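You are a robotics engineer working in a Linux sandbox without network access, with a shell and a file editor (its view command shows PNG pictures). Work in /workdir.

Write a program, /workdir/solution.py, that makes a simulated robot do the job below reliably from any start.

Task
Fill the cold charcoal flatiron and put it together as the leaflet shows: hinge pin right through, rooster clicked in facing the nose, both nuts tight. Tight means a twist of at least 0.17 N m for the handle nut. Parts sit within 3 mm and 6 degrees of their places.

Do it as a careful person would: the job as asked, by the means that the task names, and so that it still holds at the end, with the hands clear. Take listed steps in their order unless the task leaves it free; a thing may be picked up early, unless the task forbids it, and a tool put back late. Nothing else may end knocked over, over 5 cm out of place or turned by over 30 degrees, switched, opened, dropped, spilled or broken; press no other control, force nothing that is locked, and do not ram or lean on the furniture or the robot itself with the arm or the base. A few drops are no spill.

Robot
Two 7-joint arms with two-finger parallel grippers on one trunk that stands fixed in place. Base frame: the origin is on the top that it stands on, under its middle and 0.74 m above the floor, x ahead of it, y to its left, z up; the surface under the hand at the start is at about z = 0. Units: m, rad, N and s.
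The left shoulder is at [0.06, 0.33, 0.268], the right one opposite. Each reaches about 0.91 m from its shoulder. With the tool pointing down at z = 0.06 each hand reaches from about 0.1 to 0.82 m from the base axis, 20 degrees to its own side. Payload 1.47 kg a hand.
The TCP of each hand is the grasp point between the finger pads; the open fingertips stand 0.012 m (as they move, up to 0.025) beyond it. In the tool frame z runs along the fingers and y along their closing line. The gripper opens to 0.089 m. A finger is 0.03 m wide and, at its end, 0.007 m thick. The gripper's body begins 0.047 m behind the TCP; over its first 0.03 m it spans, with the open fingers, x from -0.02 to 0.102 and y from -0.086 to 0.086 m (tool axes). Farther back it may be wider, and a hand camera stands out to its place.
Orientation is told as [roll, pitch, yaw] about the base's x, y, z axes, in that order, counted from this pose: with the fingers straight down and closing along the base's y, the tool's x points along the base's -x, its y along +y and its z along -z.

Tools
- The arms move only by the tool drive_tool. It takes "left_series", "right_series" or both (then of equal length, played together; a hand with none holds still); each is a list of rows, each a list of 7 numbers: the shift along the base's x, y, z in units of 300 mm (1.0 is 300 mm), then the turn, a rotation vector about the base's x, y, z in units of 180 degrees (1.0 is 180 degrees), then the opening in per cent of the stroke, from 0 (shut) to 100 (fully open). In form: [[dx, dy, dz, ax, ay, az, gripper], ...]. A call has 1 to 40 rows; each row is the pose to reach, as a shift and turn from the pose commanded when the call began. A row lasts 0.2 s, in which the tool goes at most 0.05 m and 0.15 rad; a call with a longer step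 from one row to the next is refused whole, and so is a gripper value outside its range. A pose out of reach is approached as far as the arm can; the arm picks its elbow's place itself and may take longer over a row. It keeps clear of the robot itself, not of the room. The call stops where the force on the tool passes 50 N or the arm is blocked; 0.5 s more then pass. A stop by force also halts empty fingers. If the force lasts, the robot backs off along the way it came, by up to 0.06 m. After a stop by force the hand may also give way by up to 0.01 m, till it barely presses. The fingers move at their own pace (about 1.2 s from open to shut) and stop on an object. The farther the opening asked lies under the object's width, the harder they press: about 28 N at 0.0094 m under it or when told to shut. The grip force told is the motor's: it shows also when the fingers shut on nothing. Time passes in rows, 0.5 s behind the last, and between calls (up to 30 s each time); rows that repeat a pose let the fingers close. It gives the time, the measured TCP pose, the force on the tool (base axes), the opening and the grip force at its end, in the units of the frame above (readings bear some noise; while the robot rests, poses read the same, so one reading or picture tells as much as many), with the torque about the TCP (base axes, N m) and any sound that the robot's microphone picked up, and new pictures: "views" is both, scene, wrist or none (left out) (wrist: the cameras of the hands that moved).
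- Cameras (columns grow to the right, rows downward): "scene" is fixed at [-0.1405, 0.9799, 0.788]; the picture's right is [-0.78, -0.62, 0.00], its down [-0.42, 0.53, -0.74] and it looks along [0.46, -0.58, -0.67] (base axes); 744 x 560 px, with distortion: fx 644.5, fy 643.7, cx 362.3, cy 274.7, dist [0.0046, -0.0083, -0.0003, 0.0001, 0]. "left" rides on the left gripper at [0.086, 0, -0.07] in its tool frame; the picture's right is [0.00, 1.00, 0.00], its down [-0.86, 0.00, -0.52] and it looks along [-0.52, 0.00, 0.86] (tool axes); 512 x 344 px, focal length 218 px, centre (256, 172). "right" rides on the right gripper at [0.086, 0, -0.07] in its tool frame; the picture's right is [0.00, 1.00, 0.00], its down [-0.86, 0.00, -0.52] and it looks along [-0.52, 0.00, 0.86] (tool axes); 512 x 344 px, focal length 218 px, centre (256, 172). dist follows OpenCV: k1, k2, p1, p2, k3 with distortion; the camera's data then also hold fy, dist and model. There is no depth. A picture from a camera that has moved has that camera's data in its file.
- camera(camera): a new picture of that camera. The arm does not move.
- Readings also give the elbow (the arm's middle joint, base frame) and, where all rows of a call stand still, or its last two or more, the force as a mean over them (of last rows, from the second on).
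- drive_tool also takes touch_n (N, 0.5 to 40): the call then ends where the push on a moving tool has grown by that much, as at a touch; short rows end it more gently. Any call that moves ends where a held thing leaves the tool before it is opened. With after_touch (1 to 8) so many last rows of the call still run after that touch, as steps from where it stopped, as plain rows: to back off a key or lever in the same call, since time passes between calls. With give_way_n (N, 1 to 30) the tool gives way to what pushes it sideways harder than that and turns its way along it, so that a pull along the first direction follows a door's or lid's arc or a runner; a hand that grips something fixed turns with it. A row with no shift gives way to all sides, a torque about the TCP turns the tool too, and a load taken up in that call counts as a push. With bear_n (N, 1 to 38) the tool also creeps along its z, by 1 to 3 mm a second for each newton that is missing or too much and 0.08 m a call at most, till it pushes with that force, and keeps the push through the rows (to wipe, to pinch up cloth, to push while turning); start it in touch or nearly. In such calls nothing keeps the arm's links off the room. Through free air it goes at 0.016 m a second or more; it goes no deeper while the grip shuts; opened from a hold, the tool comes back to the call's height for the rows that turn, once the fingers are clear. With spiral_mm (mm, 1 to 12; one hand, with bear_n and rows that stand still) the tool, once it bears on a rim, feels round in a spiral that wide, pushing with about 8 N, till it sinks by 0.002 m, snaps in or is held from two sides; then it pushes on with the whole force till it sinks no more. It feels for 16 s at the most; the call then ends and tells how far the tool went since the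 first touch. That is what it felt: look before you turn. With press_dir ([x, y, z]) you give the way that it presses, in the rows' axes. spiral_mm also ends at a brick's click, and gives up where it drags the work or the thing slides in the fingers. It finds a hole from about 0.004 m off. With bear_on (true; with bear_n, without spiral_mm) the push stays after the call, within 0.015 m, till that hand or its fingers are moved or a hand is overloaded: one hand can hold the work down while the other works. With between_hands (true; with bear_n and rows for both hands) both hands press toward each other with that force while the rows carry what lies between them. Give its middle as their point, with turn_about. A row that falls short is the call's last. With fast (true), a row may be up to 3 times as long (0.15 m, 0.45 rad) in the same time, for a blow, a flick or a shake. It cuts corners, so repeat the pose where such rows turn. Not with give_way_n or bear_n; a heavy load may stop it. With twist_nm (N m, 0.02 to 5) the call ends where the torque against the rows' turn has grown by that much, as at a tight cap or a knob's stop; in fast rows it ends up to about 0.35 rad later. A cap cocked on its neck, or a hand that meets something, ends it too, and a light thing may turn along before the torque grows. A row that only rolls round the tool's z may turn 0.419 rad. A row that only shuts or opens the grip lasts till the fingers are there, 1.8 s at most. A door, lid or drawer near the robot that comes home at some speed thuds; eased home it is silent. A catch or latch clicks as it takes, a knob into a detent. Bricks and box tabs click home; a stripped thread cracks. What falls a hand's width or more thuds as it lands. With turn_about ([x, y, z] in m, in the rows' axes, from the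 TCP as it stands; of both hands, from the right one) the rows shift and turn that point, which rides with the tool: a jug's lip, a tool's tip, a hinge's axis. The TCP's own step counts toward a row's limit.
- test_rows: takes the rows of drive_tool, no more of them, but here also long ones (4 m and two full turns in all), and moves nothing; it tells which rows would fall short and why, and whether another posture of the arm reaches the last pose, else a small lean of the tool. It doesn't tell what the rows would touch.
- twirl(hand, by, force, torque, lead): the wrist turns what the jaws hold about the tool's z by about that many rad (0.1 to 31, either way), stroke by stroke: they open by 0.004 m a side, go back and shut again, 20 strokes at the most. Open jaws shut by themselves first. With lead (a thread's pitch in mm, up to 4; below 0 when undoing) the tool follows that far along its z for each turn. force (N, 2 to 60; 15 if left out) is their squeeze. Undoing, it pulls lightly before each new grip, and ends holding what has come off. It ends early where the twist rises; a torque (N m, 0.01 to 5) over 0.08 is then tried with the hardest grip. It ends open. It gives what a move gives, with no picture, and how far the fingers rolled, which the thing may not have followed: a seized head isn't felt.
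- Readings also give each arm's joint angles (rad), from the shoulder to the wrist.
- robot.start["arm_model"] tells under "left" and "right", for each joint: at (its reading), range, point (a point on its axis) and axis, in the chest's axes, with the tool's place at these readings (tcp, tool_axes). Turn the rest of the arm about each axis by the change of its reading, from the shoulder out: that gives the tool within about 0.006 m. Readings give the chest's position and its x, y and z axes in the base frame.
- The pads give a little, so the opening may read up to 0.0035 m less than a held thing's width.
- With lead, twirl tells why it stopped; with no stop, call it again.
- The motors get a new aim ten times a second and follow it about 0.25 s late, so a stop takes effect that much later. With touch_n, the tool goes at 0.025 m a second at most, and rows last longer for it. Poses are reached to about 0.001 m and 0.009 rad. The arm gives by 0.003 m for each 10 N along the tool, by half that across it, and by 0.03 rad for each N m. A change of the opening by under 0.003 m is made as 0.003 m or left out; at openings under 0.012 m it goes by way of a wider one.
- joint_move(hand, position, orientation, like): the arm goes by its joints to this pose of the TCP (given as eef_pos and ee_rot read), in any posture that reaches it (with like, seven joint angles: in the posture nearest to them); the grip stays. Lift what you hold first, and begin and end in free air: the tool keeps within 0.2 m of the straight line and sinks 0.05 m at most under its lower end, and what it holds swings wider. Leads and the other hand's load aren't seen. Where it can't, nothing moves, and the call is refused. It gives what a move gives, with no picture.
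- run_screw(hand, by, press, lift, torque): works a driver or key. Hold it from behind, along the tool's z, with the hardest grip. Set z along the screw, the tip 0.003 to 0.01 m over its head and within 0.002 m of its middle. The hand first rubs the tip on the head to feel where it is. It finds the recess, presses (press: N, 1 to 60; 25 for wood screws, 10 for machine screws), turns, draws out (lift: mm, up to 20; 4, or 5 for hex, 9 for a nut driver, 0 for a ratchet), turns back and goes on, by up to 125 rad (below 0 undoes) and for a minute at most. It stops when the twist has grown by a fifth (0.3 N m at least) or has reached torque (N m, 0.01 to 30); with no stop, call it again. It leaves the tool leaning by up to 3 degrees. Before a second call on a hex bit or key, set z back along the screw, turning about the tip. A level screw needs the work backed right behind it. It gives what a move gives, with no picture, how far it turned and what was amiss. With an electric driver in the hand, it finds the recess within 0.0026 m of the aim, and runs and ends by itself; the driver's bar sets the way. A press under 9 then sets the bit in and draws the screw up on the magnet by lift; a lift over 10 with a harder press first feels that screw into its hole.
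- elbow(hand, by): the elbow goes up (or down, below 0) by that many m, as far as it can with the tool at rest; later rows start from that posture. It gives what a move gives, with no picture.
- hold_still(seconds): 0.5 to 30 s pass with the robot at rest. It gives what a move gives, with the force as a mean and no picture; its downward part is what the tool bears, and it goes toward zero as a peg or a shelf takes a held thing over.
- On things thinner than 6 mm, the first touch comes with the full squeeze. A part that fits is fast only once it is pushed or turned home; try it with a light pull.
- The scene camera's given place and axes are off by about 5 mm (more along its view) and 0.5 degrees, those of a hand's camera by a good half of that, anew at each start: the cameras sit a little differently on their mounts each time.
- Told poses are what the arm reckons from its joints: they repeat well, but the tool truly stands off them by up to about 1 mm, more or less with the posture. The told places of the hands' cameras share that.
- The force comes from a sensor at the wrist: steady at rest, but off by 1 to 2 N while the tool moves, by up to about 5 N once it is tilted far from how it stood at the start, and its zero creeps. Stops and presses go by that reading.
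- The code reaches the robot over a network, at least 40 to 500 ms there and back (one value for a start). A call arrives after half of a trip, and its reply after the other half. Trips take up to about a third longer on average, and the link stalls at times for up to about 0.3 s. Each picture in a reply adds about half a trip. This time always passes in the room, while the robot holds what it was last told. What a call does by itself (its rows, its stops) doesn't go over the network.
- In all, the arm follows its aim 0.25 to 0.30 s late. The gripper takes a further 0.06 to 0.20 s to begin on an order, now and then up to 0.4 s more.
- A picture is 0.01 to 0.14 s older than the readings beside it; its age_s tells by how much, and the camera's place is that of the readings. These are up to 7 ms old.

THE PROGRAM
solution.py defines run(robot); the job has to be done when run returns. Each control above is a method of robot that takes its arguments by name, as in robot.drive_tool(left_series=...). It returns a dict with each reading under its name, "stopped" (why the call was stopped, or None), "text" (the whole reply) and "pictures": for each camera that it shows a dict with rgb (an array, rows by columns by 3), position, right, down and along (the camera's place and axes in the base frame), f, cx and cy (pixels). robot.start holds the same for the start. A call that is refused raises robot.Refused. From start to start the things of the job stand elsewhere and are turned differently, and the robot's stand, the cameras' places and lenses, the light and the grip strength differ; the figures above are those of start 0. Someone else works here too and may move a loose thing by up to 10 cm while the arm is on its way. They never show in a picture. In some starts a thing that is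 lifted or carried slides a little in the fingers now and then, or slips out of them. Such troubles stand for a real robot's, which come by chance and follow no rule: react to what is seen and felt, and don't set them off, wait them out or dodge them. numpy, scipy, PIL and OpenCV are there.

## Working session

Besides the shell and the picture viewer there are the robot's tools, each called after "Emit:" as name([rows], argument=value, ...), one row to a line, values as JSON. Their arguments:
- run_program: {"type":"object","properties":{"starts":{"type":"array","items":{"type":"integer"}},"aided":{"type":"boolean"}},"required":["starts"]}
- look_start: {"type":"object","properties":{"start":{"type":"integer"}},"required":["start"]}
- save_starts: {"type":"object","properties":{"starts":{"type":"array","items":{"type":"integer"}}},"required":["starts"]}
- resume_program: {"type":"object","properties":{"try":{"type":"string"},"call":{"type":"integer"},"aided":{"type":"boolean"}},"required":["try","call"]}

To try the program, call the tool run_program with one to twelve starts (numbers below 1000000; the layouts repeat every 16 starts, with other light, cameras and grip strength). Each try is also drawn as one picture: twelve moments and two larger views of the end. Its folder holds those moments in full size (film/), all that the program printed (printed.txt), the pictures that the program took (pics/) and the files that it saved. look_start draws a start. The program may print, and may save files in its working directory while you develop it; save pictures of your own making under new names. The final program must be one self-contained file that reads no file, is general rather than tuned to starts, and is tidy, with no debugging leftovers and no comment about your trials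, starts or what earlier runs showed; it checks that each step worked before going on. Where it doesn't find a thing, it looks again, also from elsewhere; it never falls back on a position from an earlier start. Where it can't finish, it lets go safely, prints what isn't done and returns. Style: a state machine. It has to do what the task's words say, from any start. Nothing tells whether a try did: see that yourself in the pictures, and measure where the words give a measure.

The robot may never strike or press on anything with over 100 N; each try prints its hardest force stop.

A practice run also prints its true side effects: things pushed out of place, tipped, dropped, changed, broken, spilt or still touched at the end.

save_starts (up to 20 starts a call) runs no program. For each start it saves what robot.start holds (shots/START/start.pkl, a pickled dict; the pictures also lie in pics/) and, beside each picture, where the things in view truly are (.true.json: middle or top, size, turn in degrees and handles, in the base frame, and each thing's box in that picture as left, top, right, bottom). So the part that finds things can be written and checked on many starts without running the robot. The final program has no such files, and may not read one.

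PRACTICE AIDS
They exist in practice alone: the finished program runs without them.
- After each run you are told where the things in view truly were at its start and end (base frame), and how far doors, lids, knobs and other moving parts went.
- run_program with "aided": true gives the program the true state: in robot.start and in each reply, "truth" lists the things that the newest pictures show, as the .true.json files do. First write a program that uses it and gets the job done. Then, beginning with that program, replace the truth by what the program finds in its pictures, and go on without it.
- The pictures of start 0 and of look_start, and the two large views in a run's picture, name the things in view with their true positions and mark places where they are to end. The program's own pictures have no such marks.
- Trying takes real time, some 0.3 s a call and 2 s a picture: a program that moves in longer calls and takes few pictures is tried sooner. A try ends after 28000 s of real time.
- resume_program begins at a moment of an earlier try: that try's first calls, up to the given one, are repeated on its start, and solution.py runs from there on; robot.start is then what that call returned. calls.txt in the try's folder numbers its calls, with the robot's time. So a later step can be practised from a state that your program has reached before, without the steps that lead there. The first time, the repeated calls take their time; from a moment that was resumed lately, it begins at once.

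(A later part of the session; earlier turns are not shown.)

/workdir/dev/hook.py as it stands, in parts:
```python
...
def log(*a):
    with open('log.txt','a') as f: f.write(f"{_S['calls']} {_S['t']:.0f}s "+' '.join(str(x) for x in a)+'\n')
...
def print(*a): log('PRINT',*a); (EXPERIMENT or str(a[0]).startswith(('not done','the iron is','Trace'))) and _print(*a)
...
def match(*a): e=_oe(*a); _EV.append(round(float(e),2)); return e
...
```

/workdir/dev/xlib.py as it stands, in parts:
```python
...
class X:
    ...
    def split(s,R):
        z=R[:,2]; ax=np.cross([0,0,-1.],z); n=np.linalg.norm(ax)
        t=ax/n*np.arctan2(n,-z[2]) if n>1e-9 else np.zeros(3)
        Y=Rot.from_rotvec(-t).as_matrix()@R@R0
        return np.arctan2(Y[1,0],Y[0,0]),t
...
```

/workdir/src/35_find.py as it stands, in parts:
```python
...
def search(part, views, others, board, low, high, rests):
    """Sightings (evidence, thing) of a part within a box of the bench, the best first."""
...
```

Emit:
run_program(starts=[100,101,102,103,104,105,106,107,108,109,110,111], aided=true)

```text
start 100: the program ran to its end; ended at 1743 s after 907 calls; force stops 0; side effects: none; picture: runs/060_start100/film.png
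truly, at the start (base frame, m): charcoal briquette middle [0.286, 0.623, 0.021], turned 58.0 degrees; charcoal briquette middle [0.374, 0.517, 0.021], turned 11.0 degrees; charcoal briquette middle [0.469, 0.602, 0.012], turned -25.0 degrees; flatiron lid middle [0.196, 0.003, 0.061], turned 95.0 degrees; hinge pin middle [0.372, 0.145, 0.026], turned -90.0 degrees; heat shield middle [0.372, 0.279, 0.015], turned 20.0 degrees; wooden handle middle [0.34, 0.006, 0.02], turned -54.0 degrees; rooster latch middle [0.165, 0.232, 0.017], turned 92.0 degrees; handle nut middle [0.423, 0.078, 0.016], turned 64.0 degrees; handle nut middle [0.523, 0.01, 0.007], turned -106.0 degrees; charcoal flatiron leaflet middle [0.565, 0.3, 0.133], turned -90.0 degrees; flatiron body middle [0.242, 0.3, 0.05], turned -90.0 degrees; charcoal flatiron work board middle [0.292, 0.3, 0.017], turned -90.0 degrees
truly, at the end (base frame, m): flatiron lid middle [0.243, 0.3, 0.118], turned -91.0 degrees; hinge pin middle [0.237, 0.204, 0.079], turned -90.0 degrees; heat shield middle [0.243, 0.293, 0.095], turned -91.0 degrees; wooden handle middle [0.243, 0.293, 0.146], turned -91.0 degrees; rooster latch middle [0.243, 0.382, 0.087], turned -90.0 degrees; handle nut middle [0.242, 0.248, 0.164], turned -118.0 degrees; handle nut middle [0.243, 0.34, 0.164], turned 65.0 degrees; folded orange pouch middle [0.11, 0.865, 0.009], turned -96.0 degrees; folded green pouch middle [0.21, 0.9, 0.009], turned -86.0 degrees; coiled strap middle [0.01, 0.881, 0.009], turned 90.0 degrees
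truly, parts that move: pink mailer right inner wall turns from 90 (shut) to 0 (open) degrees: 0 at the start, 0 to 0 on the way, 0 at the end
the iron is put together

start 101: the program ran to its end; ended at 2189 s after 1099 calls; force stops 0; side effects: none; picture: runs/060_start101/film.png
truly, at the start (base frame, m): fire grate middle [0.23, 0.565, 0.025], turned 58.0 degrees; charcoal briquette middle [0.353, 0.614, 0.021], turned -18.0 degrees; charcoal briquette middle [0.466, 0.465, 0.021], turned 85.0 degrees; charcoal briquette middle [0.204, 0.422, 0.021], turned -143.0 degrees; flatiron lid middle [0.198, -0.052, 0.061], turned 42.0 degrees; hinge pin middle [0.422, 0.095, 0.026], turned -90.0 degrees; heat shield middle [0.441, 0.316, 0.015], turned 4.0 degrees; wooden handle middle [0.441, -0.003, 0.02], turned -37.0 degrees; rooster latch middle [0.272, 0.437, 0.017], turned -10.0 degrees; handle nut middle [0.428, -0.086, 0.016], turned -30.0 degrees; handle nut middle [0.556, -0.107, 0.007], turned 19.0 degrees; coiled strap middle [0.06, 0.831, 0.009], turned 90.0 degrees; folded orange pouch middle [0.16, 0.815, 0.009], turned -96.0 degrees; folded green pouch middle [0.26, 0.85, 0.009], turned -86.0 degrees; pink mailer right inner wall middle [0.11, 0.956, 0.002], turned to 0.0 degrees (shut 90.0, open 0.0); flatiron body middle [0.292, 0.25, 0.05], turned -90.0 degrees
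truly, at the end (base frame, m): flatiron lid middle [0.29, 0.248, 0.118], turned -89.0 degrees; hinge pin middle [0.287, 0.151, 0.079], turned -90.0 degrees; heat shield middle [0.291, 0.241, 0.095], turned -89.0 degrees; wooden handle middle [0.29, 0.241, 0.146], turned 91.0 degrees; rooster latch middle [0.29, 0.329, 0.087], turned -89.0 degrees; handle nut middle [0.29, 0.288, 0.164], turned 173.0 degrees; handle nut middle [0.291, 0.196, 0.164], turned -21.0 degrees; folded orange pouch middle [0.16, 0.815, 0.009], turned -96.0 degrees; coiled strap middle [0.06, 0.831, 0.009], turned 90.0 degrees; pink mailer right inner wall middle [0.11, 0.956, 0.002], turned to 0.0 degrees (shut 90.0, open 0.0)
truly, parts that move: pink mailer right inner wall turns from 90 (shut) to 0 (open) degrees: 0 at the start, 0 to 0 on the way, 0 at the end; pink mailer right lid wing turns from 90 (shut) to 0 (open) degrees: 0 at the start, 0 to 0 on the way, 0 at the end
the iron is put together

start 102: the program ran to its end; ended at 1752 s after 880 calls; force stops 0; side effects: none; picture: runs/060_start102/film.png
truly, at the start (base frame, m): fire grate middle [0.21, 0.502, 0.027], turned 42.0 degrees; charcoal briquette middle [0.381, 0.629, 0.021], turned 57.0 degrees; charcoal briquette middle [0.252, 0.655, 0.021], turned -105.0 degrees; charcoal briquette middle [0.415, 0.482, 0.021], turned -35.0 degrees; flatiron lid middle [0.218, -0.026, 0.061], turned -102.0 degrees; hinge pin middle [0.372, 0.145, 0.026], turned -90.0 degrees; heat shield middle [0.409, 0.268, 0.015], turned 85.0 degrees; wooden handle middle [0.541, 0.008, 0.011], turned -163.0 degrees; rooster latch middle [0.16, 0.289, 0.017], turned 50.0 degrees; handle nut middle [0.415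, 0.067, 0.016], turned -108.0 degrees; handle nut middle [0.402, 0.012, 0.016], turned -80.0 degrees; charcoal flatiron leaflet middle [0.577, 0.383, 0.133], turned -90.0 degrees; flatiron body middle [0.242, 0.3, 0.05], turned -90.0 degrees; charcoal flatiron work board middle [0.292, 0.3, 0.017], turned -90.0 degrees
truly, at the end (base frame, m): flatiron lid middle [0.242, 0.301, 0.118], turned -90.0 degrees; heat shield middle [0.242, 0.295, 0.095], turned 90.0 degrees; wooden handle middle [0.242, 0.296, 0.146], turned 90.0 degrees; rooster latch middle [0.242, 0.383, 0.087], turned -90.0 degrees; handle nut middle [0.242, 0.341, 0.164], turned -128.0 degrees; folded green pouch middle [0.21, 0.9, 0.009], turned -86.0 degrees
truly, parts that move: pink mailer right inner wall turns from 90 (shut) to 0 (open) degrees: 0 at the start, 0 to 0 on the way, 0 at the end
the iron is put together

start 103: the program ran to its end; ended at 1658 s after 886 calls; force stops 0; side effects: none; picture: runs/060_start103/film.png
truly, at the start (base frame, m): fire grate middle [0.28, 0.566, 0.027], turned 118.0 degrees; charcoal briquette middle [0.455, 0.382, 0.021], turned 51.0 degrees; charcoal briquette middle [0.455, 0.614, 0.021], turned 114.0 degrees; charcoal briquette middle [0.37, 0.378, 0.021], turned -180.0 degrees; flatiron lid middle [0.272, 0.0, 0.061], turned -90.0 degrees; hinge pin middle [0.422, 0.095, 0.026], turned -90.0 degrees; heat shield middle [0.398, 0.249, 0.015], turned -113.0 degrees; wooden handle middle [0.377, -0.025, 0.02], turned -90.0 degrees; rooster latch middle [0.397, 0.612, 0.016], turned -163.0 degrees; handle nut middle [0.53, -0.05, 0.007], turned -112.0 degrees; handle nut middle [0.431, -0.116, 0.016], turned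 7.0 degrees; coiled strap middle [0.061, 0.831, 0.009], turned 90.0 degrees; folded orange pouch middle [0.16, 0.815, 0.009], turned -96.0 degrees; flatiron body middle [0.292, 0.249, 0.05], turned -90.0 degrees; charcoal flatiron work board middle [0.342, 0.25, 0.017], turned -90.0 degrees; folded green pouch middle [0.26, 0.85, 0.009], turned -86.0 degrees
truly, at the end (base frame, m): flatiron lid middle [0.292, 0.25, 0.118], turned -90.0 degrees; heat shield middle [0.291, 0.244, 0.095], turned 90.0 degrees; wooden handle middle [0.292, 0.245, 0.146], turned 90.0 degrees; rooster latch middle [0.292, 0.332, 0.087], turned -90.0 degrees; handle nut middle [0.292, 0.29, 0.164], turned 28.0 degrees; folded orange pouch middle [0.16, 0.815, 0.009], turned -96.0 degrees; coiled strap middle [0.061, 0.831, 0.009], turned 90.0 degrees; pink mailer right inner wall middle [0.11, 0.956, 0.002], turned to 0.0 degrees (shut 90.0, open 0.0)
truly, parts that move: pink mailer right inner wall turns from 90 (shut) to 0 (open) degrees: 0 at the start, 0 to 0 on the way, 0 at the end; pink mailer right lid wing turns from 90 (shut) to 0 (open) degrees: 0 at the start, 0 to 0 on the way, 0 at the end
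the iron is put together

start 104: the program ran to its end; ended at 1901 s after 851 calls; force stops 0; side effects: none; picture: runs/060_start104/film.png
truly, at the start (base frame, m): fire grate middle [0.222, 0.656, 0.023], turned -97.0 degrees; charcoal briquette middle [0.118, 0.509, 0.012], turned 17.0 degrees; charcoal briquette middle [0.332, 0.596, 0.021], turned -49.0 degrees; charcoal briquette middle [0.272, 0.496, 0.021], turned 25.0 degrees; flatiron lid middle [0.203, -0.026, 0.061], turned 25.0 degrees; hinge pin middle [0.372, 0.145, 0.026], turned -90.0 degrees; heat shield middle [0.382, 0.28, 0.015], turned 81.0 degrees; wooden handle middle [0.499, -0.067, 0.011], turned -137.0 degrees; rooster latch middle [0.393, 0.435, 0.017], turned -172.0 degrees; handle nut middle [0.374, 0.038, 0.016], turned -161.0 degrees; handle nut middle [0.392, -0.005, 0.016], turned -90.0 degrees; charcoal flatiron leaflet middle [0.564, 0.271, 0.133], turned -95.0 degrees; folded orange pouch middle [0.11, 0.865, 0.009], turned -96.0 degrees; coiled strap middle [0.011, 0.881, 0.009], turned 90.0 degrees; folded green pouch middle [0.21, 0.9, 0.009], turned -86.0 degrees; charcoal flatiron work board middle [0.292, 0.3, 0.017], turned -90.0 degrees
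truly, at the end (base frame, m): flatiron lid middle [0.242, 0.3, 0.118], turned -91.0 degrees; hinge pin middle [0.237, 0.204, 0.079], turned -91.0 degrees; heat shield middle [0.242, 0.294, 0.095], turned -90.0 degrees; wooden handle middle [0.243, 0.294, 0.146], turned 90.0 degrees; rooster latch middle [0.243, 0.382, 0.087], turned -90.0 degrees; handle nut middle [0.242, 0.248, 0.164], turned -136.0 degrees; handle nut middle [0.243, 0.34, 0.164], turned 52.0 degrees; folded orange pouch middle [0.11, 0.865, 0.009], turned -96.0 degrees; coiled strap middle [0.011, 0.881, 0.009], turned 90.0 degrees
truly, parts that move: pink mailer right inner wall turns from 90 (shut) to 0 (open) degrees: 0 at the start, 0 to 0 on the way, 0 at the end; pink mailer right lid wing turns from 90 (shut) to 0 (open) degrees: 0 at the start, 0 to 0 on the way, 0 at the end
the iron is put together

start 105: the program ran to its end; ended at 1973 s after 928 calls; force stops 0; side effects: none; picture: runs/060_start105/film.png
truly, at the start (base frame, m): fire grate middle [0.242, 0.612, 0.024], turned 168.0 degrees; charcoal briquette middle [0.463, 0.534, 0.021], turned 28.0 degrees; charcoal briquette middle [0.181, 0.33, 0.012], turned -178.0 degrees; charcoal briquette middle [0.183, 0.487, 0.017], turned -91.0 degrees; flatiron lid middle [0.27, 0.005, 0.061], turned -105.0 degrees; hinge pin middle [0.422, 0.145, 0.026], turned -90.0 degrees; heat shield middle [0.443, 0.289, 0.015], turned -114.0 degrees; wooden handle middle [0.424, -0.087, 0.016], turned 0.0 degrees; rooster latch middle [0.386, 0.697, 0.01], turned -7.0 degrees; handle nut middle [0.556, 0.024, 0.007], turned 71.0 degrees; handle nut middle [0.421, -0.024, 0.016], turned -166.0 degrees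; coiled strap middle [0.06, 0.881, 0.009], turned 90.0 degrees; folded orange pouch middle [0.16, 0.865, 0.009], turned -96.0 degrees; charcoal flatiron leaflet middle [0.615, 0.3, 0.133], turned -90.0 degrees; flatiron body middle [0.292, 0.3, 0.05], turned -90.0 degrees; charcoal flatiron work board middle [0.342, 0.3, 0.017], turned -90.0 degrees
truly, at the end (base frame, m): flatiron lid middle [0.292, 0.299, 0.118], turned -91.0 degrees; heat shield middle [0.293, 0.293, 0.095], turned 89.0 degrees; wooden handle middle [0.292, 0.293, 0.146], turned 90.0 degrees; rooster latch middle [0.292, 0.382, 0.087], turned -90.0 degrees; handle nut middle [0.292, 0.247, 0.164], turned -62.0 degrees; handle nut middle [0.293, 0.339, 0.164], turned 37.0 degrees; folded green pouch middle [0.26, 0.9, 0.009], turned -86.0 degrees
truly, parts that move: pink mailer right inner wall turns from 90 (shut) to 0 (open) degrees: 0 at the start, 0 to 0 on the way, 0 at the end; pink mailer right wall top turns from 90 (shut) to 0 (open) degrees: 0 at the start, 0 to 0 on the way, 0 at the end
the iron is put together

start 106: the program ran to its end; ended at 1814 s after 998 calls; force stops 0; side effects: none; picture: runs/060_start106/film.png
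truly, at the start (base frame, m): fire grate middle [0.158, 0.59, 0.025], turned 78.0 degrees; charcoal briquette middle [0.257, 0.582, 0.021], turned 154.0 degrees; charcoal briquette middle [0.397, 0.399, 0.021], turned 156.0 degrees; charcoal briquette middle [0.099, 0.428, 0.012], turned -47.0 degrees; hinge pin middle [0.372, 0.145, 0.026], turned -90.0 degrees; heat shield middle [0.393, 0.255, 0.015], turned -74.0 degrees; wooden handle middle [0.327, 0.025, 0.02], turned -90.0 degrees; rooster latch middle [0.364, 0.496, 0.017], turned -35.0 degrees; handle nut middle [0.44, 0.094, 0.011], turned 145.0 degrees; handle nut middle [0.499, -0.048, 0.007], turned 168.0 degrees; folded orange pouch middle [0.11, 0.865, 0.009], turned -96.0 degrees; coiled strap middle [0.011, 0.881, 0.009], turned 90.0 degrees; charcoal flatiron leaflet middle [0.574, 0.308, 0.133], turned -90.0 degrees; folded green pouch middle [0.21, 0.9, 0.009], turned -86.0 degrees; pink mailer right inner wall middle [0.06, 1.006, 0.002], turned to 0.0 degrees (shut 90.0, open 0.0)
truly, at the end (base frame, m): flatiron lid middle [0.242, 0.301, 0.118], turned -91.0 degrees; heat shield middle [0.243, 0.294, 0.095], turned -91.0 degrees; wooden handle middle [0.243, 0.294, 0.146], turned 89.0 degrees; rooster latch middle [0.243, 0.383, 0.087], turned -90.0 degrees; handle nut middle [0.243, 0.341, 0.164], turned -62.0 degrees
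truly, parts that move: pink mailer right inner wall turns from 90 (shut) to 0 (open) degrees: 0 at the start, 0 to 0 on the way, 0 at the end
the iron is put together

start 107: the program ran to its end; ended at 1720 s after 830 calls; force stops 0; side effects: none; picture: runs/060_start107/film.png
truly, at the start (base frame, m): fire grate middle [0.234, 0.567, 0.027], turned -107.0 degrees; charcoal briquette middle [0.371, 0.599, 0.021], turned -147.0 degrees; charcoal briquette middle [0.185, 0.367, 0.012], turned 9.0 degrees; charcoal briquette middle [0.441, 0.605, 0.021], turned 176.0 degrees; flatiron lid middle [0.247, -0.002, 0.061], turned 104.0 degrees; hinge pin middle [0.422, 0.095, 0.026], turned -90.0 degrees; heat shield middle [0.444, 0.193, 0.015], turned 138.0 degrees; wooden handle middle [0.362, -0.107, 0.02], turned -77.0 degrees; rooster latch middle [0.4, 0.485, 0.017], turned 150.0 degrees; handle nut middle [0.508, -0.019, 0.007], turned 162.0 degrees; handle nut middle [0.473, -0.072, 0.016], turned -173.0 degrees; charcoal flatiron leaflet middle [0.615, 0.25, 0.133], turned -90.0 degrees; flatiron body middle [0.292, 0.249, 0.05], turned -90.0 degrees; charcoal flatiron work board middle [0.342, 0.25, 0.017], turned -90.0 degrees
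truly, at the end (base frame, m): flatiron lid middle [0.293, 0.25, 0.118], turned -91.0 degrees; heat shield middle [0.293, 0.244, 0.095], turned 89.0 degrees; wooden handle middle [0.292, 0.243, 0.146], turned -91.0 degrees; rooster latch middle [0.293, 0.332, 0.087], turned -90.0 degrees; handle nut middle [0.293, 0.29, 0.164], turned -152.0 degrees
truly, parts that move: pink mailer right inner wall turns from 90 (shut) to 0 (open) degrees: 0 at the start, 0 to 0 on the way, 0 at the end; pink mailer right lid wing turns from 90 (shut) to 0 (open) degrees: 0 at the start, 0 to 0 on the way, 0 at the end
the iron is put together

start 108: the program ran to its end; ended at 1662 s after 853 calls; force stops 0; side effects: none; picture: runs/060_start108/film.png
truly, at the start (base frame, m): fire grate middle [0.222, 0.534, 0.027], turned -90.0 degrees; charcoal briquette middle [0.343, 0.521, 0.021], turned -13.0 degrees; charcoal briquette middle [0.135, 0.51, 0.018], turned -94.0 degrees; charcoal briquette middle [0.056, 0.422, 0.012], turned -2.0 degrees; flatiron lid middle [0.19, 0.006, 0.061], turned -4.0 degrees; hinge pin middle [0.372, 0.145, 0.026], turned -90.0 degrees; heat shield middle [0.357, 0.24, 0.015], turned -108.0 degrees; wooden handle middle [0.374, 0.041, 0.02], turned 51.0 degrees; rooster latch middle [0.317, 0.686, 0.011], turned -5.0 degrees; handle nut middle [0.53, 0.031, 0.007], turned 149.0 degrees; handle nut middle [0.454, -0.106, 0.007], turned -137.0 degrees; folded orange pouch middle [0.11, 0.865, 0.009], turned -96.0 degrees; coiled strap middle [0.011, 0.881, 0.009], turned 90.0 degrees; charcoal flatiron leaflet middle [0.559, 0.351, 0.133], turned -90.0 degrees; folded green pouch middle [0.21, 0.9, 0.009],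 turned -86.0 degrees; pink mailer right inner wall middle [0.06, 1.006, 0.002], turned to 0.0 degrees (shut 90.0, open 0.0)
truly, at the end (base frame, m): flatiron lid middle [0.242, 0.3, 0.118], turned -90.0 degrees; heat shield middle [0.243, 0.294, 0.095], turned -90.0 degrees; wooden handle middle [0.242, 0.295, 0.146], turned 91.0 degrees; rooster latch middle [0.243, 0.382, 0.087], turned -90.0 degrees; handle nut middle [0.243, 0.248, 0.164], turned -45.0 degrees; handle nut middle [0.242, 0.34, 0.164], turned 164.0 degrees; folded orange pouch middle [0.11, 0.865, 0.009], turned -96.0 degrees; folded green pouch middle [0.21, 0.9, 0.009], turned -86.0 degrees; coiled strap middle [0.011, 0.881, 0.009], turned 90.0 degrees
truly, parts that move: pink mailer right inner wall turns from 90 (shut) to 0 (open) degrees: 0 at the start, 0 to 0 on the way, 0 at the end
the iron is put together

start 109: the program ran to its end; ended at 1570 s after 789 calls; force stops 0; side effects: none; picture: runs/060_start109/film.png
truly, at the start (base frame, m): fire grate middle [0.255, 0.539, 0.027], turned -173.0 degrees; charcoal briquette middle [0.35, 0.681, 0.019], turned 45.0 degrees; charcoal briquette middle [0.422, 0.577, 0.021], turned 160.0 degrees; flatiron lid middle [0.189, -0.007, 0.061], turned 77.0 degrees; hinge pin middle [0.372, 0.145, 0.026], turned -90.0 degrees; heat shield middle [0.378, 0.239, 0.015], turned 13.0 degrees; wooden handle middle [0.349, -0.068, 0.02], turned 159.0 degrees; rooster latch middle [0.441, 0.472, 0.011], turned -119.0 degrees; handle nut middle [0.481, 0.011, 0.007], turned 97.0 degrees; handle nut middle [0.412, 0.002, 0.016], turned -78.0 degrees; flatiron body middle [0.242, 0.3, 0.05], turned -90.0 degrees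; charcoal flatiron leaflet middle [0.578, 0.307, 0.133], turned -89.0 degrees; charcoal flatiron work board middle [0.292, 0.3, 0.017], turned -90.0 degrees
truly, at the end (base frame, m): flatiron lid middle [0.243, 0.3, 0.118], turned -91.0 degrees; hinge pin middle [0.237, 0.204, 0.079], turned -91.0 degrees; heat shield middle [0.243, 0.294, 0.095], turned 89.0 degrees; wooden handle middle [0.242, 0.294, 0.146], turned -91.0 degrees; rooster latch middle [0.243, 0.383, 0.087], turned -89.0 degrees; handle nut middle [0.242, 0.248, 0.164], turned 97.0 degrees; handle nut middle [0.243, 0.34, 0.164], turned -125.0 degrees; folded orange pouch middle [0.11, 0.865, 0.009], turned -96.0 degrees; folded green pouch middle [0.21, 0.9, 0.009], turned -86.0 degrees
truly, parts that move: pink mailer right inner wall turns from 90 (shut) to 0 (open) degrees: 0 at the start, 0 to 0 on the way, 0 at the end; pink mailer right lid wing turns from 90 (shut) to 0 (open) degrees: 0 at the start, 0 to 0 on the way, 0 at the end; pink mailer right back ear turns from 90 (shut) to 0 (open) degrees: 0 at the start, 0 to 0 on the way, 0 at the end
the iron is put together

start 110: the program ran to its end; ended at 1621 s after 883 calls; force stops 0; side effects: none; picture: runs/060_start110/film.png
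truly, at the start (base frame, m): fire grate middle [0.31, 0.434, 0.027], turned 0.0 degrees; charcoal briquette middle [0.343, 0.614, 0.021], turned -37.0 degrees; charcoal briquette middle [0.431, 0.651, 0.012], turned -114.0 degrees; charcoal briquette middle [0.166, 0.184, 0.012], turned 23.0 degrees; flatiron lid middle [0.243, 0.007, 0.061], turned -90.0 degrees; hinge pin middle [0.422, 0.095, 0.026], turned -90.0 degrees; heat shield middle [0.419, 0.187, 0.015], turned -145.0 degrees; wooden handle middle [0.372, -0.072, 0.02], turned 79.0 degrees; rooster latch middle [0.368, 0.514, 0.017], turned 28.0 degrees; handle nut middle [0.59, -0.048, 0.007], turned -86.0 degrees; handle nut middle [0.531, -0.094, 0.007], turned 25.0 degrees; charcoal flatiron leaflet middle [0.605, 0.222, 0.133], turned -90.0 degrees; flatiron body middle [0.292, 0.25, 0.05], turned -90.0 degrees; charcoal flatiron work board middle [0.342, 0.25, 0.017], turned -90.0 degrees
truly, at the end (base frame, m): flatiron lid middle [0.292, 0.25, 0.118], turned -90.0 degrees; hinge pin middle [0.287, 0.154, 0.079], turned -90.0 degrees; heat shield middle [0.292, 0.244, 0.095], turned -90.0 degrees; wooden handle middle [0.293, 0.244, 0.146], turned 90.0 degrees; rooster latch middle [0.293, 0.332, 0.087], turned -90.0 degrees; handle nut middle [0.292, 0.198, 0.164], turned -4.0 degrees; handle nut middle [0.292, 0.29, 0.164], turned 34.0 degrees; folded green pouch middle [0.26, 0.85, 0.009], turned -86.0 degrees
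truly, parts that move: pink mailer right inner wall turns from 90 (shut) to 0 (open) degrees: 0 at the start, 0 to 0 on the way, 0 at the end; pink mailer right lid wing turns from 90 (shut) to 0 (open) degrees: 0 at the start, 0 to 0 on the way, 0 at the end
the iron is put together

start 111: the program ran to its end; ended at 1778 s after 926 calls; force stops 0; side effects: none; picture: runs/060_start111/film.png
truly, at the start (base frame, m): fire grate middle [0.317, 0.222, 0.027], turned 2.0 degrees; charcoal briquette middle [0.187, 0.295, 0.018], turned -104.0 degrees; charcoal briquette middle [0.463, 0.275, 0.021], turned 67.0 degrees; charcoal briquette middle [0.458, 0.2, 0.021], turned -12.0 degrees; flatiron lid middle [0.151, -0.068, 0.052], turned -86.0 degrees; hinge pin middle [0.422, -0.105, 0.026], turned -90.0 degrees; heat shield middle [0.427, 0.05, 0.015], turned -90.0 degrees; wooden handle middle [0.595, -0.291, 0.011], turned -16.0 degrees; rooster latch middle [0.394, 0.453, 0.008], turned -94.0 degrees; handle nut middle [0.457, -0.149, 0.016], turned 26.0 degrees; handle nut middle [0.491, -0.226, 0.011], turned 41.0 degrees; charcoal flatiron leaflet middle [0.626, 0.041, 0.133], turned -89.0 degrees; charcoal flatiron work board middle [0.342, 0.05, 0.017], turned -90.0 degrees; flatiron body middle [0.292, 0.049, 0.05], turned -90.0 degrees; folded green pouch middle [0.26, 0.65, 0.009], turned -86.0 degrees
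truly, at the end (base frame, m): flatiron lid middle [0.292, 0.049, 0.118], turned -91.0 degrees; hinge pin middle [0.287, -0.047, 0.079], turned -91.0 degrees; heat shield middle [0.292, 0.043, 0.095], turned -91.0 degrees; wooden handle middle [0.293, 0.043, 0.146], turned -90.0 degrees; rooster latch middle [0.292, 0.132, 0.087], turned -90.0 degrees; handle nut middle [0.293, 0.089, 0.164], turned 55.0 degrees; handle nut middle [0.292, -0.003, 0.164], turned 92.0 degrees; folded orange pouch middle [0.16, 0.615, 0.009], turned -96.0 degrees; folded green pouch middle [0.26, 0.65, 0.009], turned -86.0 degrees; pink mailer right inner wall middle [0.11, 0.756, 0.002], turned to 0.0 degrees (shut 90.0, open 0.0); pink mailer right back ear middle [0.196, 0.833, 0.002], turned to 0.0 degrees (shut 90.0, open 0.0); pink mailer right lid wing middle [0.283, 0.843, 0.002], turned to 0.0 degrees (shut 90.0, open 0.0); pink mailer lid middle [0.282, 0.95, 0.002], turned to -0.0 degrees (shut 90.0, open 0.0)
truly, parts that move: pink mailer right inner wall turns from 90 (shut) to 0 (open) degrees: 0 at the start, 0 to 0 on the way, 0 at the end; pink mailer right wall top turns from 90 (shut) to 0 (open) degrees: 0 at the start, 0 to 0 on the way, 0 at the end; pink mailer right back ear turns from 90 (shut) to 0 (open) degrees: 0 at the start, 0 to 0 on the way, 0 at the end; pink mailer right lid wing turns from 90 (shut) to 0 (open) degrees: 0 at the start, 0 to 0 on the way, 0 at the end; pink mailer lid turns from 90 (shut) to 0 (open) degrees: -0 at the start, -0 to -0 on the way, -0 at the end; pink mailer right outer wall turns from 90 (shut) to 0 (open) degrees: -0 at the start, -0 to -0 on the way, -0 at the end
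the iron is put together
```

```bash
cd /workdir; dev/S 060 6; cat dev/E | head -30; dev/E 060 1.8
```

```text
== 060_start100 1 drags, in: grat4 lid 6 roos11 fron19 
225 pick the briquette is not where it was [0.05, 0.1]
== 060_start101 0 drags, in: grat4 
658 insert the rooster does not go in [0.63, 0.65]
982 drive_tool heard: thud; stopped in row 11 (left hand): the held thing left the tool
983 travel the nut has left the fingers [0.58, 0.59]
== 060_start102 2 drags, in: grat4 roos6 hand11 fron7 
237 pick the briquette is not where it was [0.05, 0.07]
== 060_start103 0 drags, in: grat4 roos10 roos10 fron7 
548 pick the heat shield is not where it was [0.05, 0.3]
566 pick the heat shield is not where it was [0.43, 0.49]
== 060_start104 0 drags, in: grat4 lid 11 
== 060_start105 0 drags, in: grat4 hing6 roos10 fron7 
== 060_start106 0 drags, in: grat4 fron15 rear34 
631 pick the nut is not where it was [0.02, 0.04]
== 060_start107 0 drags, in: grat4 
== 060_start108 0 drags, in: grat4 lid 7 
== 060_start109 0 drags, in: grat4 
== 060_start110 0 drags, in: grat4 roos10 roos7 
== 060_start111 0 drags, in: grat4 
771 see_load the nut does not sit in the fingers as it should [0.26, 0.16]
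#!/usr/bin/env python
"""E batch : last true offsets (mm) of each part from its place, from the aided views"""
import sys,glob,pickle,numpy as np
NOM={'fire grate':[(0,-5.7,39)],'charcoal briquette':[(0,11.8,43),(0,-22.2,43),(0,-56.2,43)],'flatiron lid':[(0,0,118)],'hinge pin':[(-4,-95.7,79.5)],'rooster latch':[(0,82.8,87)],'heat shield':[(0,-6.2,95)],'wooden handle':[(0,-6.2,146)],'handle nut':[(0,39.8,164),(0,-52.2,164)]}
for d in sorted(glob.glob(f'/workdir/runs/{sys.argv[1]}*')):
    last={}; body=None
    for f in sorted(glob.glob(d+'/w_*.pkl')):
        T=pickle.load(open(f,'rb'))['truth']
        b=[t for t in T if t['name']=='flatiron body']
        if not b and ('flatiron lid',0) in last: b=[t for t in T if t['name']=='flatiron lid']
        if b: body=b[0]
        if body is None: continue
        a=np.radians(body['yaw']+90); R=np.array([[np.cos(a),np.sin(a),0],[-np.sin(a),np.cos(a),0],[0,0,1]])
        for t in T:
            if t is body: continue
            p=R@((np.array(t['centre'])-np.array(body['centre'])*(1,1,0))*1000)
            for i,n in enumerate(NOM.get(t['name'],[])):
                if np.linalg.norm(p-n)<14: last[t['name'],i]=(p-n,(t['yaw']-body['yaw']+45)%90-45)
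    print(d.split('_')[-1],len(last),' '.join(f"{k[0].split()[-1][:3]}({v[0][0]:.1f},{v[0][1]:.1f},{v[0][2]:.1f}{'' if 'nut' in k[0] else f';{v[1]:.0f}'})" for k,v in last.items() if np.linalg.norm(v[0])>float((sys.argv+[1.5])[2]) or 'nut' not in k[0] and abs(v[1])>3))
start100 11 bri(0.0,2.2,0.0;0)
start101 11 lid(-1.0,2.0,0.0;0) pin(-1.7,0.8,-0.5;-1) nut(-0.3,2.2,0.0) nut(-0.9,2.2,0.0)
start102 11 han(0.0,2.2,0.0;0)
start103 11 gra(2.0,-0.3,0.0;0)
start104 11 bri(2.0,0.2,0.0;0)
start105 11 
start106 11 
start107 11 
start108 11 han(-1.0,2.2,0.0;1)
start109 11 pin(-2.0,-0.3,-0.5;-1)
start110 11 
start111 11 gra(2.0,0.7,0.0;0)
```

```bash
cd /workdir && dev/L 060_start101 470 760 | grep -v "in_place\|shut to\|PICK\|LAY_DOWN\| tw\|touch\|twirl" | head -60; dev/L 060_start101 520 660 | grep touch | awk 'NR%4==1' | head -12
```

```text
470 IN rooster in its block (0, 0, 27) calls 2 [-0.4 -0.3 4.8][-0.4 -0.1 -0.2] F [ 0 0.6 -1.2]
472 FIND rooster 
483 v95 inspect rooster True 0.51 [416.9 369.8 43.5] TRUE d=[-0.1 -0.2 0.5] yaw -30/-30 tilt 1/0
483 plan left rooster 0.0+0.1 open 30,30 lean 1 
494 v97 load [0.58, 0.59, 0.61] [-0.3 0 0 ][ 0 -0.6 0 ] w 0.008 TRUE d=[-0.1 -0.1 -0.1] yaw -30/-30 tilt 0/0
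494 INSERT rooster 
498 v98 load [0.5, 0.52, 0.55] [ 2.8 0 0 ][ 0 -1.3 0 ] w 0.008 TRUE d=[0.1 3.1 3.9] yaw -90/-90 tilt 1/2
498 v98 guide [0.59, 0.62] [ 0 0.1 0 ][0 0 -0.] TRUE d=[ 0.1 0.3 -0.5] yaw -90/-90 tilt 0/0
501 v99 load [0.52, 0.53, 0.56] [-0.1 0.1 0 ][0 -0.3 0 ] w 0.008 TRUE d=[0 3 3.4] yaw -90/-90 tilt 1/1
501 v99 guide [0.56, 0.64] [ 1.2 0.5 0 ][0 0 -0.2] TRUE d=[ 0.6 -0.9 -0.5] yaw -90/-90 tilt 0/0
504 v100 load [0.55, 0.55, 0.57] [0 0.1 0 ][0 -0.1 0 ] w 0.008 TRUE d=[0.4 3.2 3.8] yaw -90/-90 tilt 0/1
504 v100 guide [0.65, 0.66] [0 0 0.][0 0 0.] TRUE d=[ 0.6 -0.9 -0.5] yaw -90/-90 tilt 0/0
517 NOTIN rooster (0, 0, 26) calls 13 [ 0 0 26.4][-0.3 -0.3 0 ] F [ 0.2 0 -0.9]
519 v101 load [0.53, 0.54, 0.56] [0 0.1 0 ][0 0.1 0 ] w 0.008 TRUE d=[0.6 3.2 3 ] yaw -90/-90 tilt 0/1
519 v101 guide [0.64, 0.65] [0 0 0.][0 0 0.] TRUE d=[-0.4 -0.8 -0.5] yaw -90/-90 tilt 0/0
548 NOTIN rooster (0, 0, 26) calls 29 [-0.7 -0.1 25.9][ 0.1 0.4 0 ] F [ 0.1 0.3 -0.8]
550 v102 load [0.56, 0.58, 0.6] [-0.8 0 0.1][ 0 -1.3 0 ] w 0.008 TRUE d=[0.5 2.3 3.8] yaw -90/-90 tilt 1/0
550 v102 guide [0.63, 0.64] [0 0 -0.][0 0 -0.] TRUE d=[-0.4 -0.8 -0.5] yaw -90/-90 tilt 0/0
553 v103 load [0.59, 0.6, 0.63] [-0.1 0 0 ][ 0 -0.2 0 ] w 0.008 TRUE d=[0.5 2.5 3.6] yaw -90/-90 tilt 1/0
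553 v103 guide [0.63, 0.65] [0 0 -0.][0 0 -0.] TRUE d=[-0.4 -0.8 -0.5] yaw -90/-90 tilt 0/0
658 NOTIN rooster (0, 0, 26) calls 105 [-1 -2.4 25.7][-0.7 0.4 0 ] F [ 0.1 0.1 -0.9]
658 TROUBLE insert the rooster does not go in [0.63, 0.65]
658 PRINT insert: the rooster does not go in
665 FIND rooster 
676 v105 inspect rooster False 0.25 [412 371 64.4] TRUE d=[-6 3 21.4] yaw -30/-31 tilt 3/0
696 v109 inspect rooster True 0.52 [417.5 368.9 43.8] TRUE d=[-0.5 0.9 0.8] yaw -31/-31 tilt 0/0
696 plan left rooster 1.5+0.1 open 30,30 lean 0 
707 v111 load [0.57, 0.56, 0.57] [-0.1 0 0 ][ 0 -0.4 0 ] w 0.008 TRUE d=[-0.2 -0.1 0.9] yaw -30/-30 tilt 0/0
707 INSERT rooster 
711 v112 load [0.61, 0.61, 0.61] [ 0 0 0.][0 0.2 0 ] w 0.008 TRUE d=[-0.4 0.6 0.1] yaw -90/-90 tilt 0/0
711 v112 guide [0.37, 0.64] [ 2.1 -1.6 0 ][0 0 0.9] TRUE d=[ 0 0.1 -0.5] yaw -89/-89 tilt 0/0
714 v113 load [0.66, 0.66, 0.66] [0.1 0 0 ][0 0.1 0 ] w 0.008 TRUE d=[-0.2 0.7 0.5] yaw -89/-89 tilt 0/1
714 v113 guide [0.63, 0.64] [ 0 0.1 0 ][0 0 -0.] TRUE d=[ 0.1 0.1 -0.5] yaw -89/-89 tilt 0/0
717 v114 load [0.66, 0.67, 0.66] [0 0 0.][0 0 0.] w 0.008 TRUE d=[0.5 0.5 0.3] yaw -89/-89 tilt 0/0
717 v114 guide [0.65, 0.65] [ 0 0.1 0 ][0 0 -0.] TRUE d=[ 0.1 0.1 -0.5] yaw -89/-89 tilt 0/0
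719 IN rooster (0, 0, 26) calls 2 [-0.2 0.1 2 ][ 0 -0.3 0.1] F [1.7 2.5 0.6]
719 CLICK rooster 
724 drive_tool heard: snap F [-10.1, 0.3, 23.0] z 0.1103 w 0.008
727 FIND rooster 
738 v116 guide [0.64, 0.64] [-1.2 0.1 0 ][ 0 0 -0.1] TRUE d=[ 0.2 1.3 -0.5] yaw -89/-89 tilt 0/0
738 v116 FITTED rooster True [0.58, 0.58, 0.59] False [0.6 0.3 0 ][ 0 0 -0.3] TRUE d=[-0.5 0.8 -0.1] yaw -90/-89 tilt 0/0
738 FIND heat shield 
748 v118 inspect heat shield True 0.75 [440.7 314.7 14.9] TRUE d=[-0.3 -0.3 -0.1] yaw 4/4 tilt 1/0
748 plan left None 0.0+0.0 open 24,24 lean 1 [300.9 528.7 9.1]
759 v120 load [0.79, 0.79, 0.79] [-0.1 0.2 0 ][0 0 0.] w 0.0019 TRUE d=[ 0.4 0.4 -0.3] yaw -176/4 tilt 1/0
521 touch F [-0.2, 0.1, 0.3] z 0.1345 w 0.008
537 touch F [-0.1, 0.1, 0.4] z 0.1342 w 0.008
559 touch F [0.0, 0.9, 0.0] z 0.1318 w 0.008
575 touch F [-0.2, 0.7, 0.6] z 0.116 w 0.008
591 touch F [1.8, 4.4, -0.6] z 0.118 w 0.008
607 touch F [1.6, 4.1, -1.0] z 0.118 w 0.008
623 touch F [-1.6, 0.6, 0.3] z 0.1161 w 0.008
639 touch F [-0.2, 6.6, -1.2] z 0.1172 w 0.008
655 touch F [2.1, -2.6, -2.6] z 0.118 w 0.008
```

```bash
cd /workdir && dev/L 060_start111 755 830 | grep -v "PICK\| tw\|touch\|twirl" | head -24; dev/L 060_start103 540 600 | grep -v "PICK\| tw\|touch\|twirl" | head -16
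```

```text
760 v132 in_place True [0.59, 0.58] [0 0 0.][0 0 0.] TRUE d=[0 -0.4 0.2] yaw 5/37 tilt 45/41
760 v132 inspect nut True 0.59 [ 491 -226.4 11.2] TRUE d=[0 -0.4 0.2] yaw 5/37 tilt 45/41
760 plan right None 0.4+1.0 open 47,47 lean 10 [ 262.6 -190.9 9.1]
766 v133 in_place True [0.47, 0.46] [-0.2 -0.4 0 ][ 0 0 -0.] TRUE d=[-0.2 -0.8 0.2] yaw 5/37 tilt 45/41
768 shut to 0.0248
771 TROUBLE see_load the nut does not sit in the fingers as it should [0.26, 0.16]
771 PRINT lift: the nut does not sit in the fingers as it should
773 LAY_DOWN rear nut 
779 FIND rear nut 
791 v136 in_place True [0.58, 0.58] [0 0 -0.][0 0 -0.] TRUE d=[-0.2 0 0.1] yaw 24/35 tilt 41/38
791 v136 inspect nut True 0.58 [ 491.8 -226 10.1] TRUE d=[-0.2 0 0.1] yaw 24/35 tilt 41/38
791 plan right None 0.4+1.1 open 47,47 lean 8 [ 422.8 -270.5 9.2]
797 v137 in_place True [0.58, 0.58] [-0.4 -0.2 0 ][0 0 -0.] TRUE d=[-0.6 -0.2 0.1] yaw 24/35 tilt 41/38
799 shut to 0.0244
802 v138 load [0.52, 0.53, 0.54] [ 0.5 -0.1 0 ][0 0 -0.] w 0.0244 TRUE d=[-0.5 -0.3 -1.2] yaw -156/35 tilt 41/39
802 LAY_DOWN rear nut 
809 FIND rear nut 
820 v140 in_place True [0.59, 0.59] [ 0 0 -0.][0 0 0.] TRUE d=[ 0 -0.2 -0.2] yaw 47/-121 tilt 0/0
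820 v140 inspect nut True 0.59 [ 423 -270.2 15.8] TRUE d=[ 0 -0.2 -0.2] yaw 47/-121 tilt 0/0
820 plan right rear nut 0.0+0.0 open 47,47 lean 0 
826 v141 in_place True [0.51, 0.51] [-0.4 0.1 0 ][0 0 -0.] TRUE d=[-0.3 -0.1 -0.3] yaw 47/-121 tilt 0/0
828 shut to 0.0244
542 v103 in_place True [0.79, 0.79] [ 0 0 0.1][0 0 0.] TRUE d=[-0.6 -0.2 -0.3] yaw -113/-113 tilt 0/0
542 v103 inspect heat shield True 0.79 [300.4 527.8 14.7] TRUE d=[-0.6 -0.2 -0.3] yaw -113/-113 tilt 0/0
542 plan left heat shield 0.0+0.0 open 72,72 lean 0 
548 v104 in_place False [0.05, 0.3] [0 0 0.][0 0 0.] TRUE d=[20.4 93.8 -0.3] yaw -113/-112 tilt 0/0
548 TROUBLE pick the heat shield is not where it was [0.05, 0.3]
548 PRINT pick: the heat shield is not where it was
549 FIND heat shield 
560 v106 in_place True [0.44, 0.47] [0 -0.1 0 ][0 0 0.] TRUE d=[13.1 30.4 -0.4] yaw 68/-112 tilt 0/0
560 v106 inspect heat shield True 0.47 [293.1 464.4 14.6] TRUE d=[13.1 30.4 -0.4] yaw 68/-112 tilt 0/0
560 plan left heat shield 0.0+0.0 open 72,72 lean 0 
566 v107 in_place False [0.43, 0.49] [0 0 0.][0 0 0.] TRUE d=[13.1 30.4 -0.4] yaw 68/-112 tilt 0/0
566 TROUBLE pick the heat shield is not where it was [0.43, 0.49]
566 PRINT pick: the heat shield is not where it was
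567 FIND heat shield 
578 v109 in_place True [0.78, 0.78] [ 0 0 0.1][0 0 0.] TRUE d=[ 0.2 -0.9 -0.2] yaw 68/-112 tilt 0/0
578 v109 inspect heat shield True 0.78 [280.2 433.1 14.8] TRUE d=[ 0.2 -0.9 -0.2] yaw 68/-112 tilt 0/0
```

```bash
cd /workdir && cat > /tmp/t11.py <<'E'
import re,glob,numpy as np
np.set_printoptions(precision=2,suppress=True,linewidth=200)
n=0
for d in sorted(glob.glob('/workdir/runs/037*')+glob.glob('/workdir/runs/05[34]*')+glob.glob('/workdir/runs/060*')):
    st=''
    for l in open(d+'/log.txt'):
        m=re.match(r'\d+ \d+s ([A-Z_]+) (.*) cpu',l)
        if m and m[1] in('LIFT','INSERT'): st=m[1][:3]+' '+m[2].split()[-1]
        m=re.search(r'v(\d+) load \[(.*?)\] \[(.*?)\]\[(.*?)\] w (\S+) TRUE d=\[(.*?)\]',l)
        if m:
            n+=1; s=np.array(m[3].split(),float); t=np.array(m[6].split(),float)
            if abs(s[0])>1.4: print(d[-12:].replace('start',''),m[1],st,m[5],m[2],s,'->',t)
print(n)
E
python /tmp/t11.py | cut -c1-120
```

```text
/037_33 52 INS briquette 0.054 0.4, 0.4, 0.32 [ 1.7 -0.   0. ] -> [-0.1 -0.3  1.4]
/037_48 56 LIF briquette 0.0275 0.53, 0.56, 0.48 [-1.6  0.1  0. ] -> [ 0.9 -0.2  0.1]
/037_54 33 INS grate 0.004 0.23, 0.23, 0.79 [ 1.6 -0.1  6.9] -> [-0.1  0.6  0.1]
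/037_56 51 LIF briquette 0.054 0.52, 0.52, 0.45 [-1.6  0.   0. ] -> [ 1.7 -0.9 -0.4]
/037_56 94 INS rooster 0.036 0.5, 0.3, 0.15 [ 2.6 -3.5 -0.1] -> [0.7 2.5 0.3]
/037_56 96 INS rooster 0.036 0.46, 0.51, 0.5 [-2.8 -0.1  2.4] -> [-1.   0.2  0.4]
/037_61 29 INS grate 0.0038 0.71, 0.75, 0.75 [-1.8  0.1  0.4] -> [-0.1 -1.2  0.8]
/037_63 53 INS briquette 0.054 0.49, 0.5, 0.53 [1.5 0.  0. ] -> [0.3 0.8 2. ]
/053_64 38 INS briquette 0.054 0.49, 0.51, 0.56 [1.7 0.  0. ] -> [ 0.3 -1.   2. ]
/053_67 77 LIF pin 0.0157 0.49, 0.5, 0.53 [-2.8  0.1  0.5] -> [ 1.5  1.  -1. ]
/053_67 90 INS rooster 0.0368 0.49, 0.51, 0.57 [-3.   0.   3.8] -> [-2.8 -3.2  1.6]
/053_69 69 INS lid 0.0107 0.61, 0.65, 0.69 [ 1.7 -0.8  1.5] -> [-0.1  0.9  1.2]
/053_69 96 LIF rooster 0.008 0.34, 0.37, 0.59 [ 1.6 -0.1 11.6] -> [-1.6  1.   2.2]
/053_70 54 INS briquette 0.0541 0.46, 0.46, 0.27 [-1.6  0.  -0. ] -> [ 0.1  0.7 -0.8]
/053_86 57 LIF briquette 0.0539 0.61, 0.62, 0.55 [-1.6 -0.   0. ] -> [ 0.3 -1.4  0.2]
/054_76 71 INS lid 0.0112 0.44, 0.44, 0.67 [-1.9  0.3  6.2] -> [-0.1  1.5 -0.8]
/054_78 88 INS rooster 0.036 0.6, 0.61, 0.63 [ 1.9 -2.3 -0. ] -> [0.9 0.2 0.1]
/054_78 137 LIF nut 0.0232 0.33, 0.32, 0.08 [1.5 0.  0. ] -> [-3.2 -0.8 -0.1]
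/054_78 163 LIF nut 0.0245 0.39, 0.4, 0.09 [ 1.6 -0.   0. ] -> [-2.4 -2.5  0.3]
/054_79 135 LIF nut 0.0248 0.29, 0.29, 0.17 [-2.1 -0.  -0. ] -> [ 1.1 -0.2 -0.4]
/054_94 42 LIF briquette 0.054 0.34, 0.34, 0.21 [-1.7  0.  -0. ] -> [-0.2 -1.7 -0.8]
/054_94 92 INS rooster 0.0369 0.47, 0.16, 0.15 [-1.9  0.2  2.7] -> [-0.3 -1.3  0.4]
060_101 98 INS rooster 0.008 0.5, 0.52, 0.55 [ 2.8 -0.  -0. ] -> [0.1 3.1 3.9]
060_107 73 INS lid 0.0109 0.55, 0.55, 0.52 [ 1.5 -0.3  0.2] -> [ 0.7  0.6 -0.8]
060_107 83 LIF pin 0.0157 0.47, 0.32, 0.17 [-1.5  0.   0.5] -> [ 2.2 -0.7 -0.9]
060_109 29 INS grate 0.0041 0.71, 0.72, 0.72 [-1.8  0.  -0. ] -> [-0.2 -0.1  0.3]
060_109 58 INS briquette 0.054 0.37, 0.37, 0.29 [ 2.3 -0.   0. ] -> [ 0.6 -0.7 -0.1]
060_110 64 INS briquette 0.0541 0.49, 0.48, 0.56 [2.4 0.  0. ] -> [0.2 1.9 3.3]
2112
```

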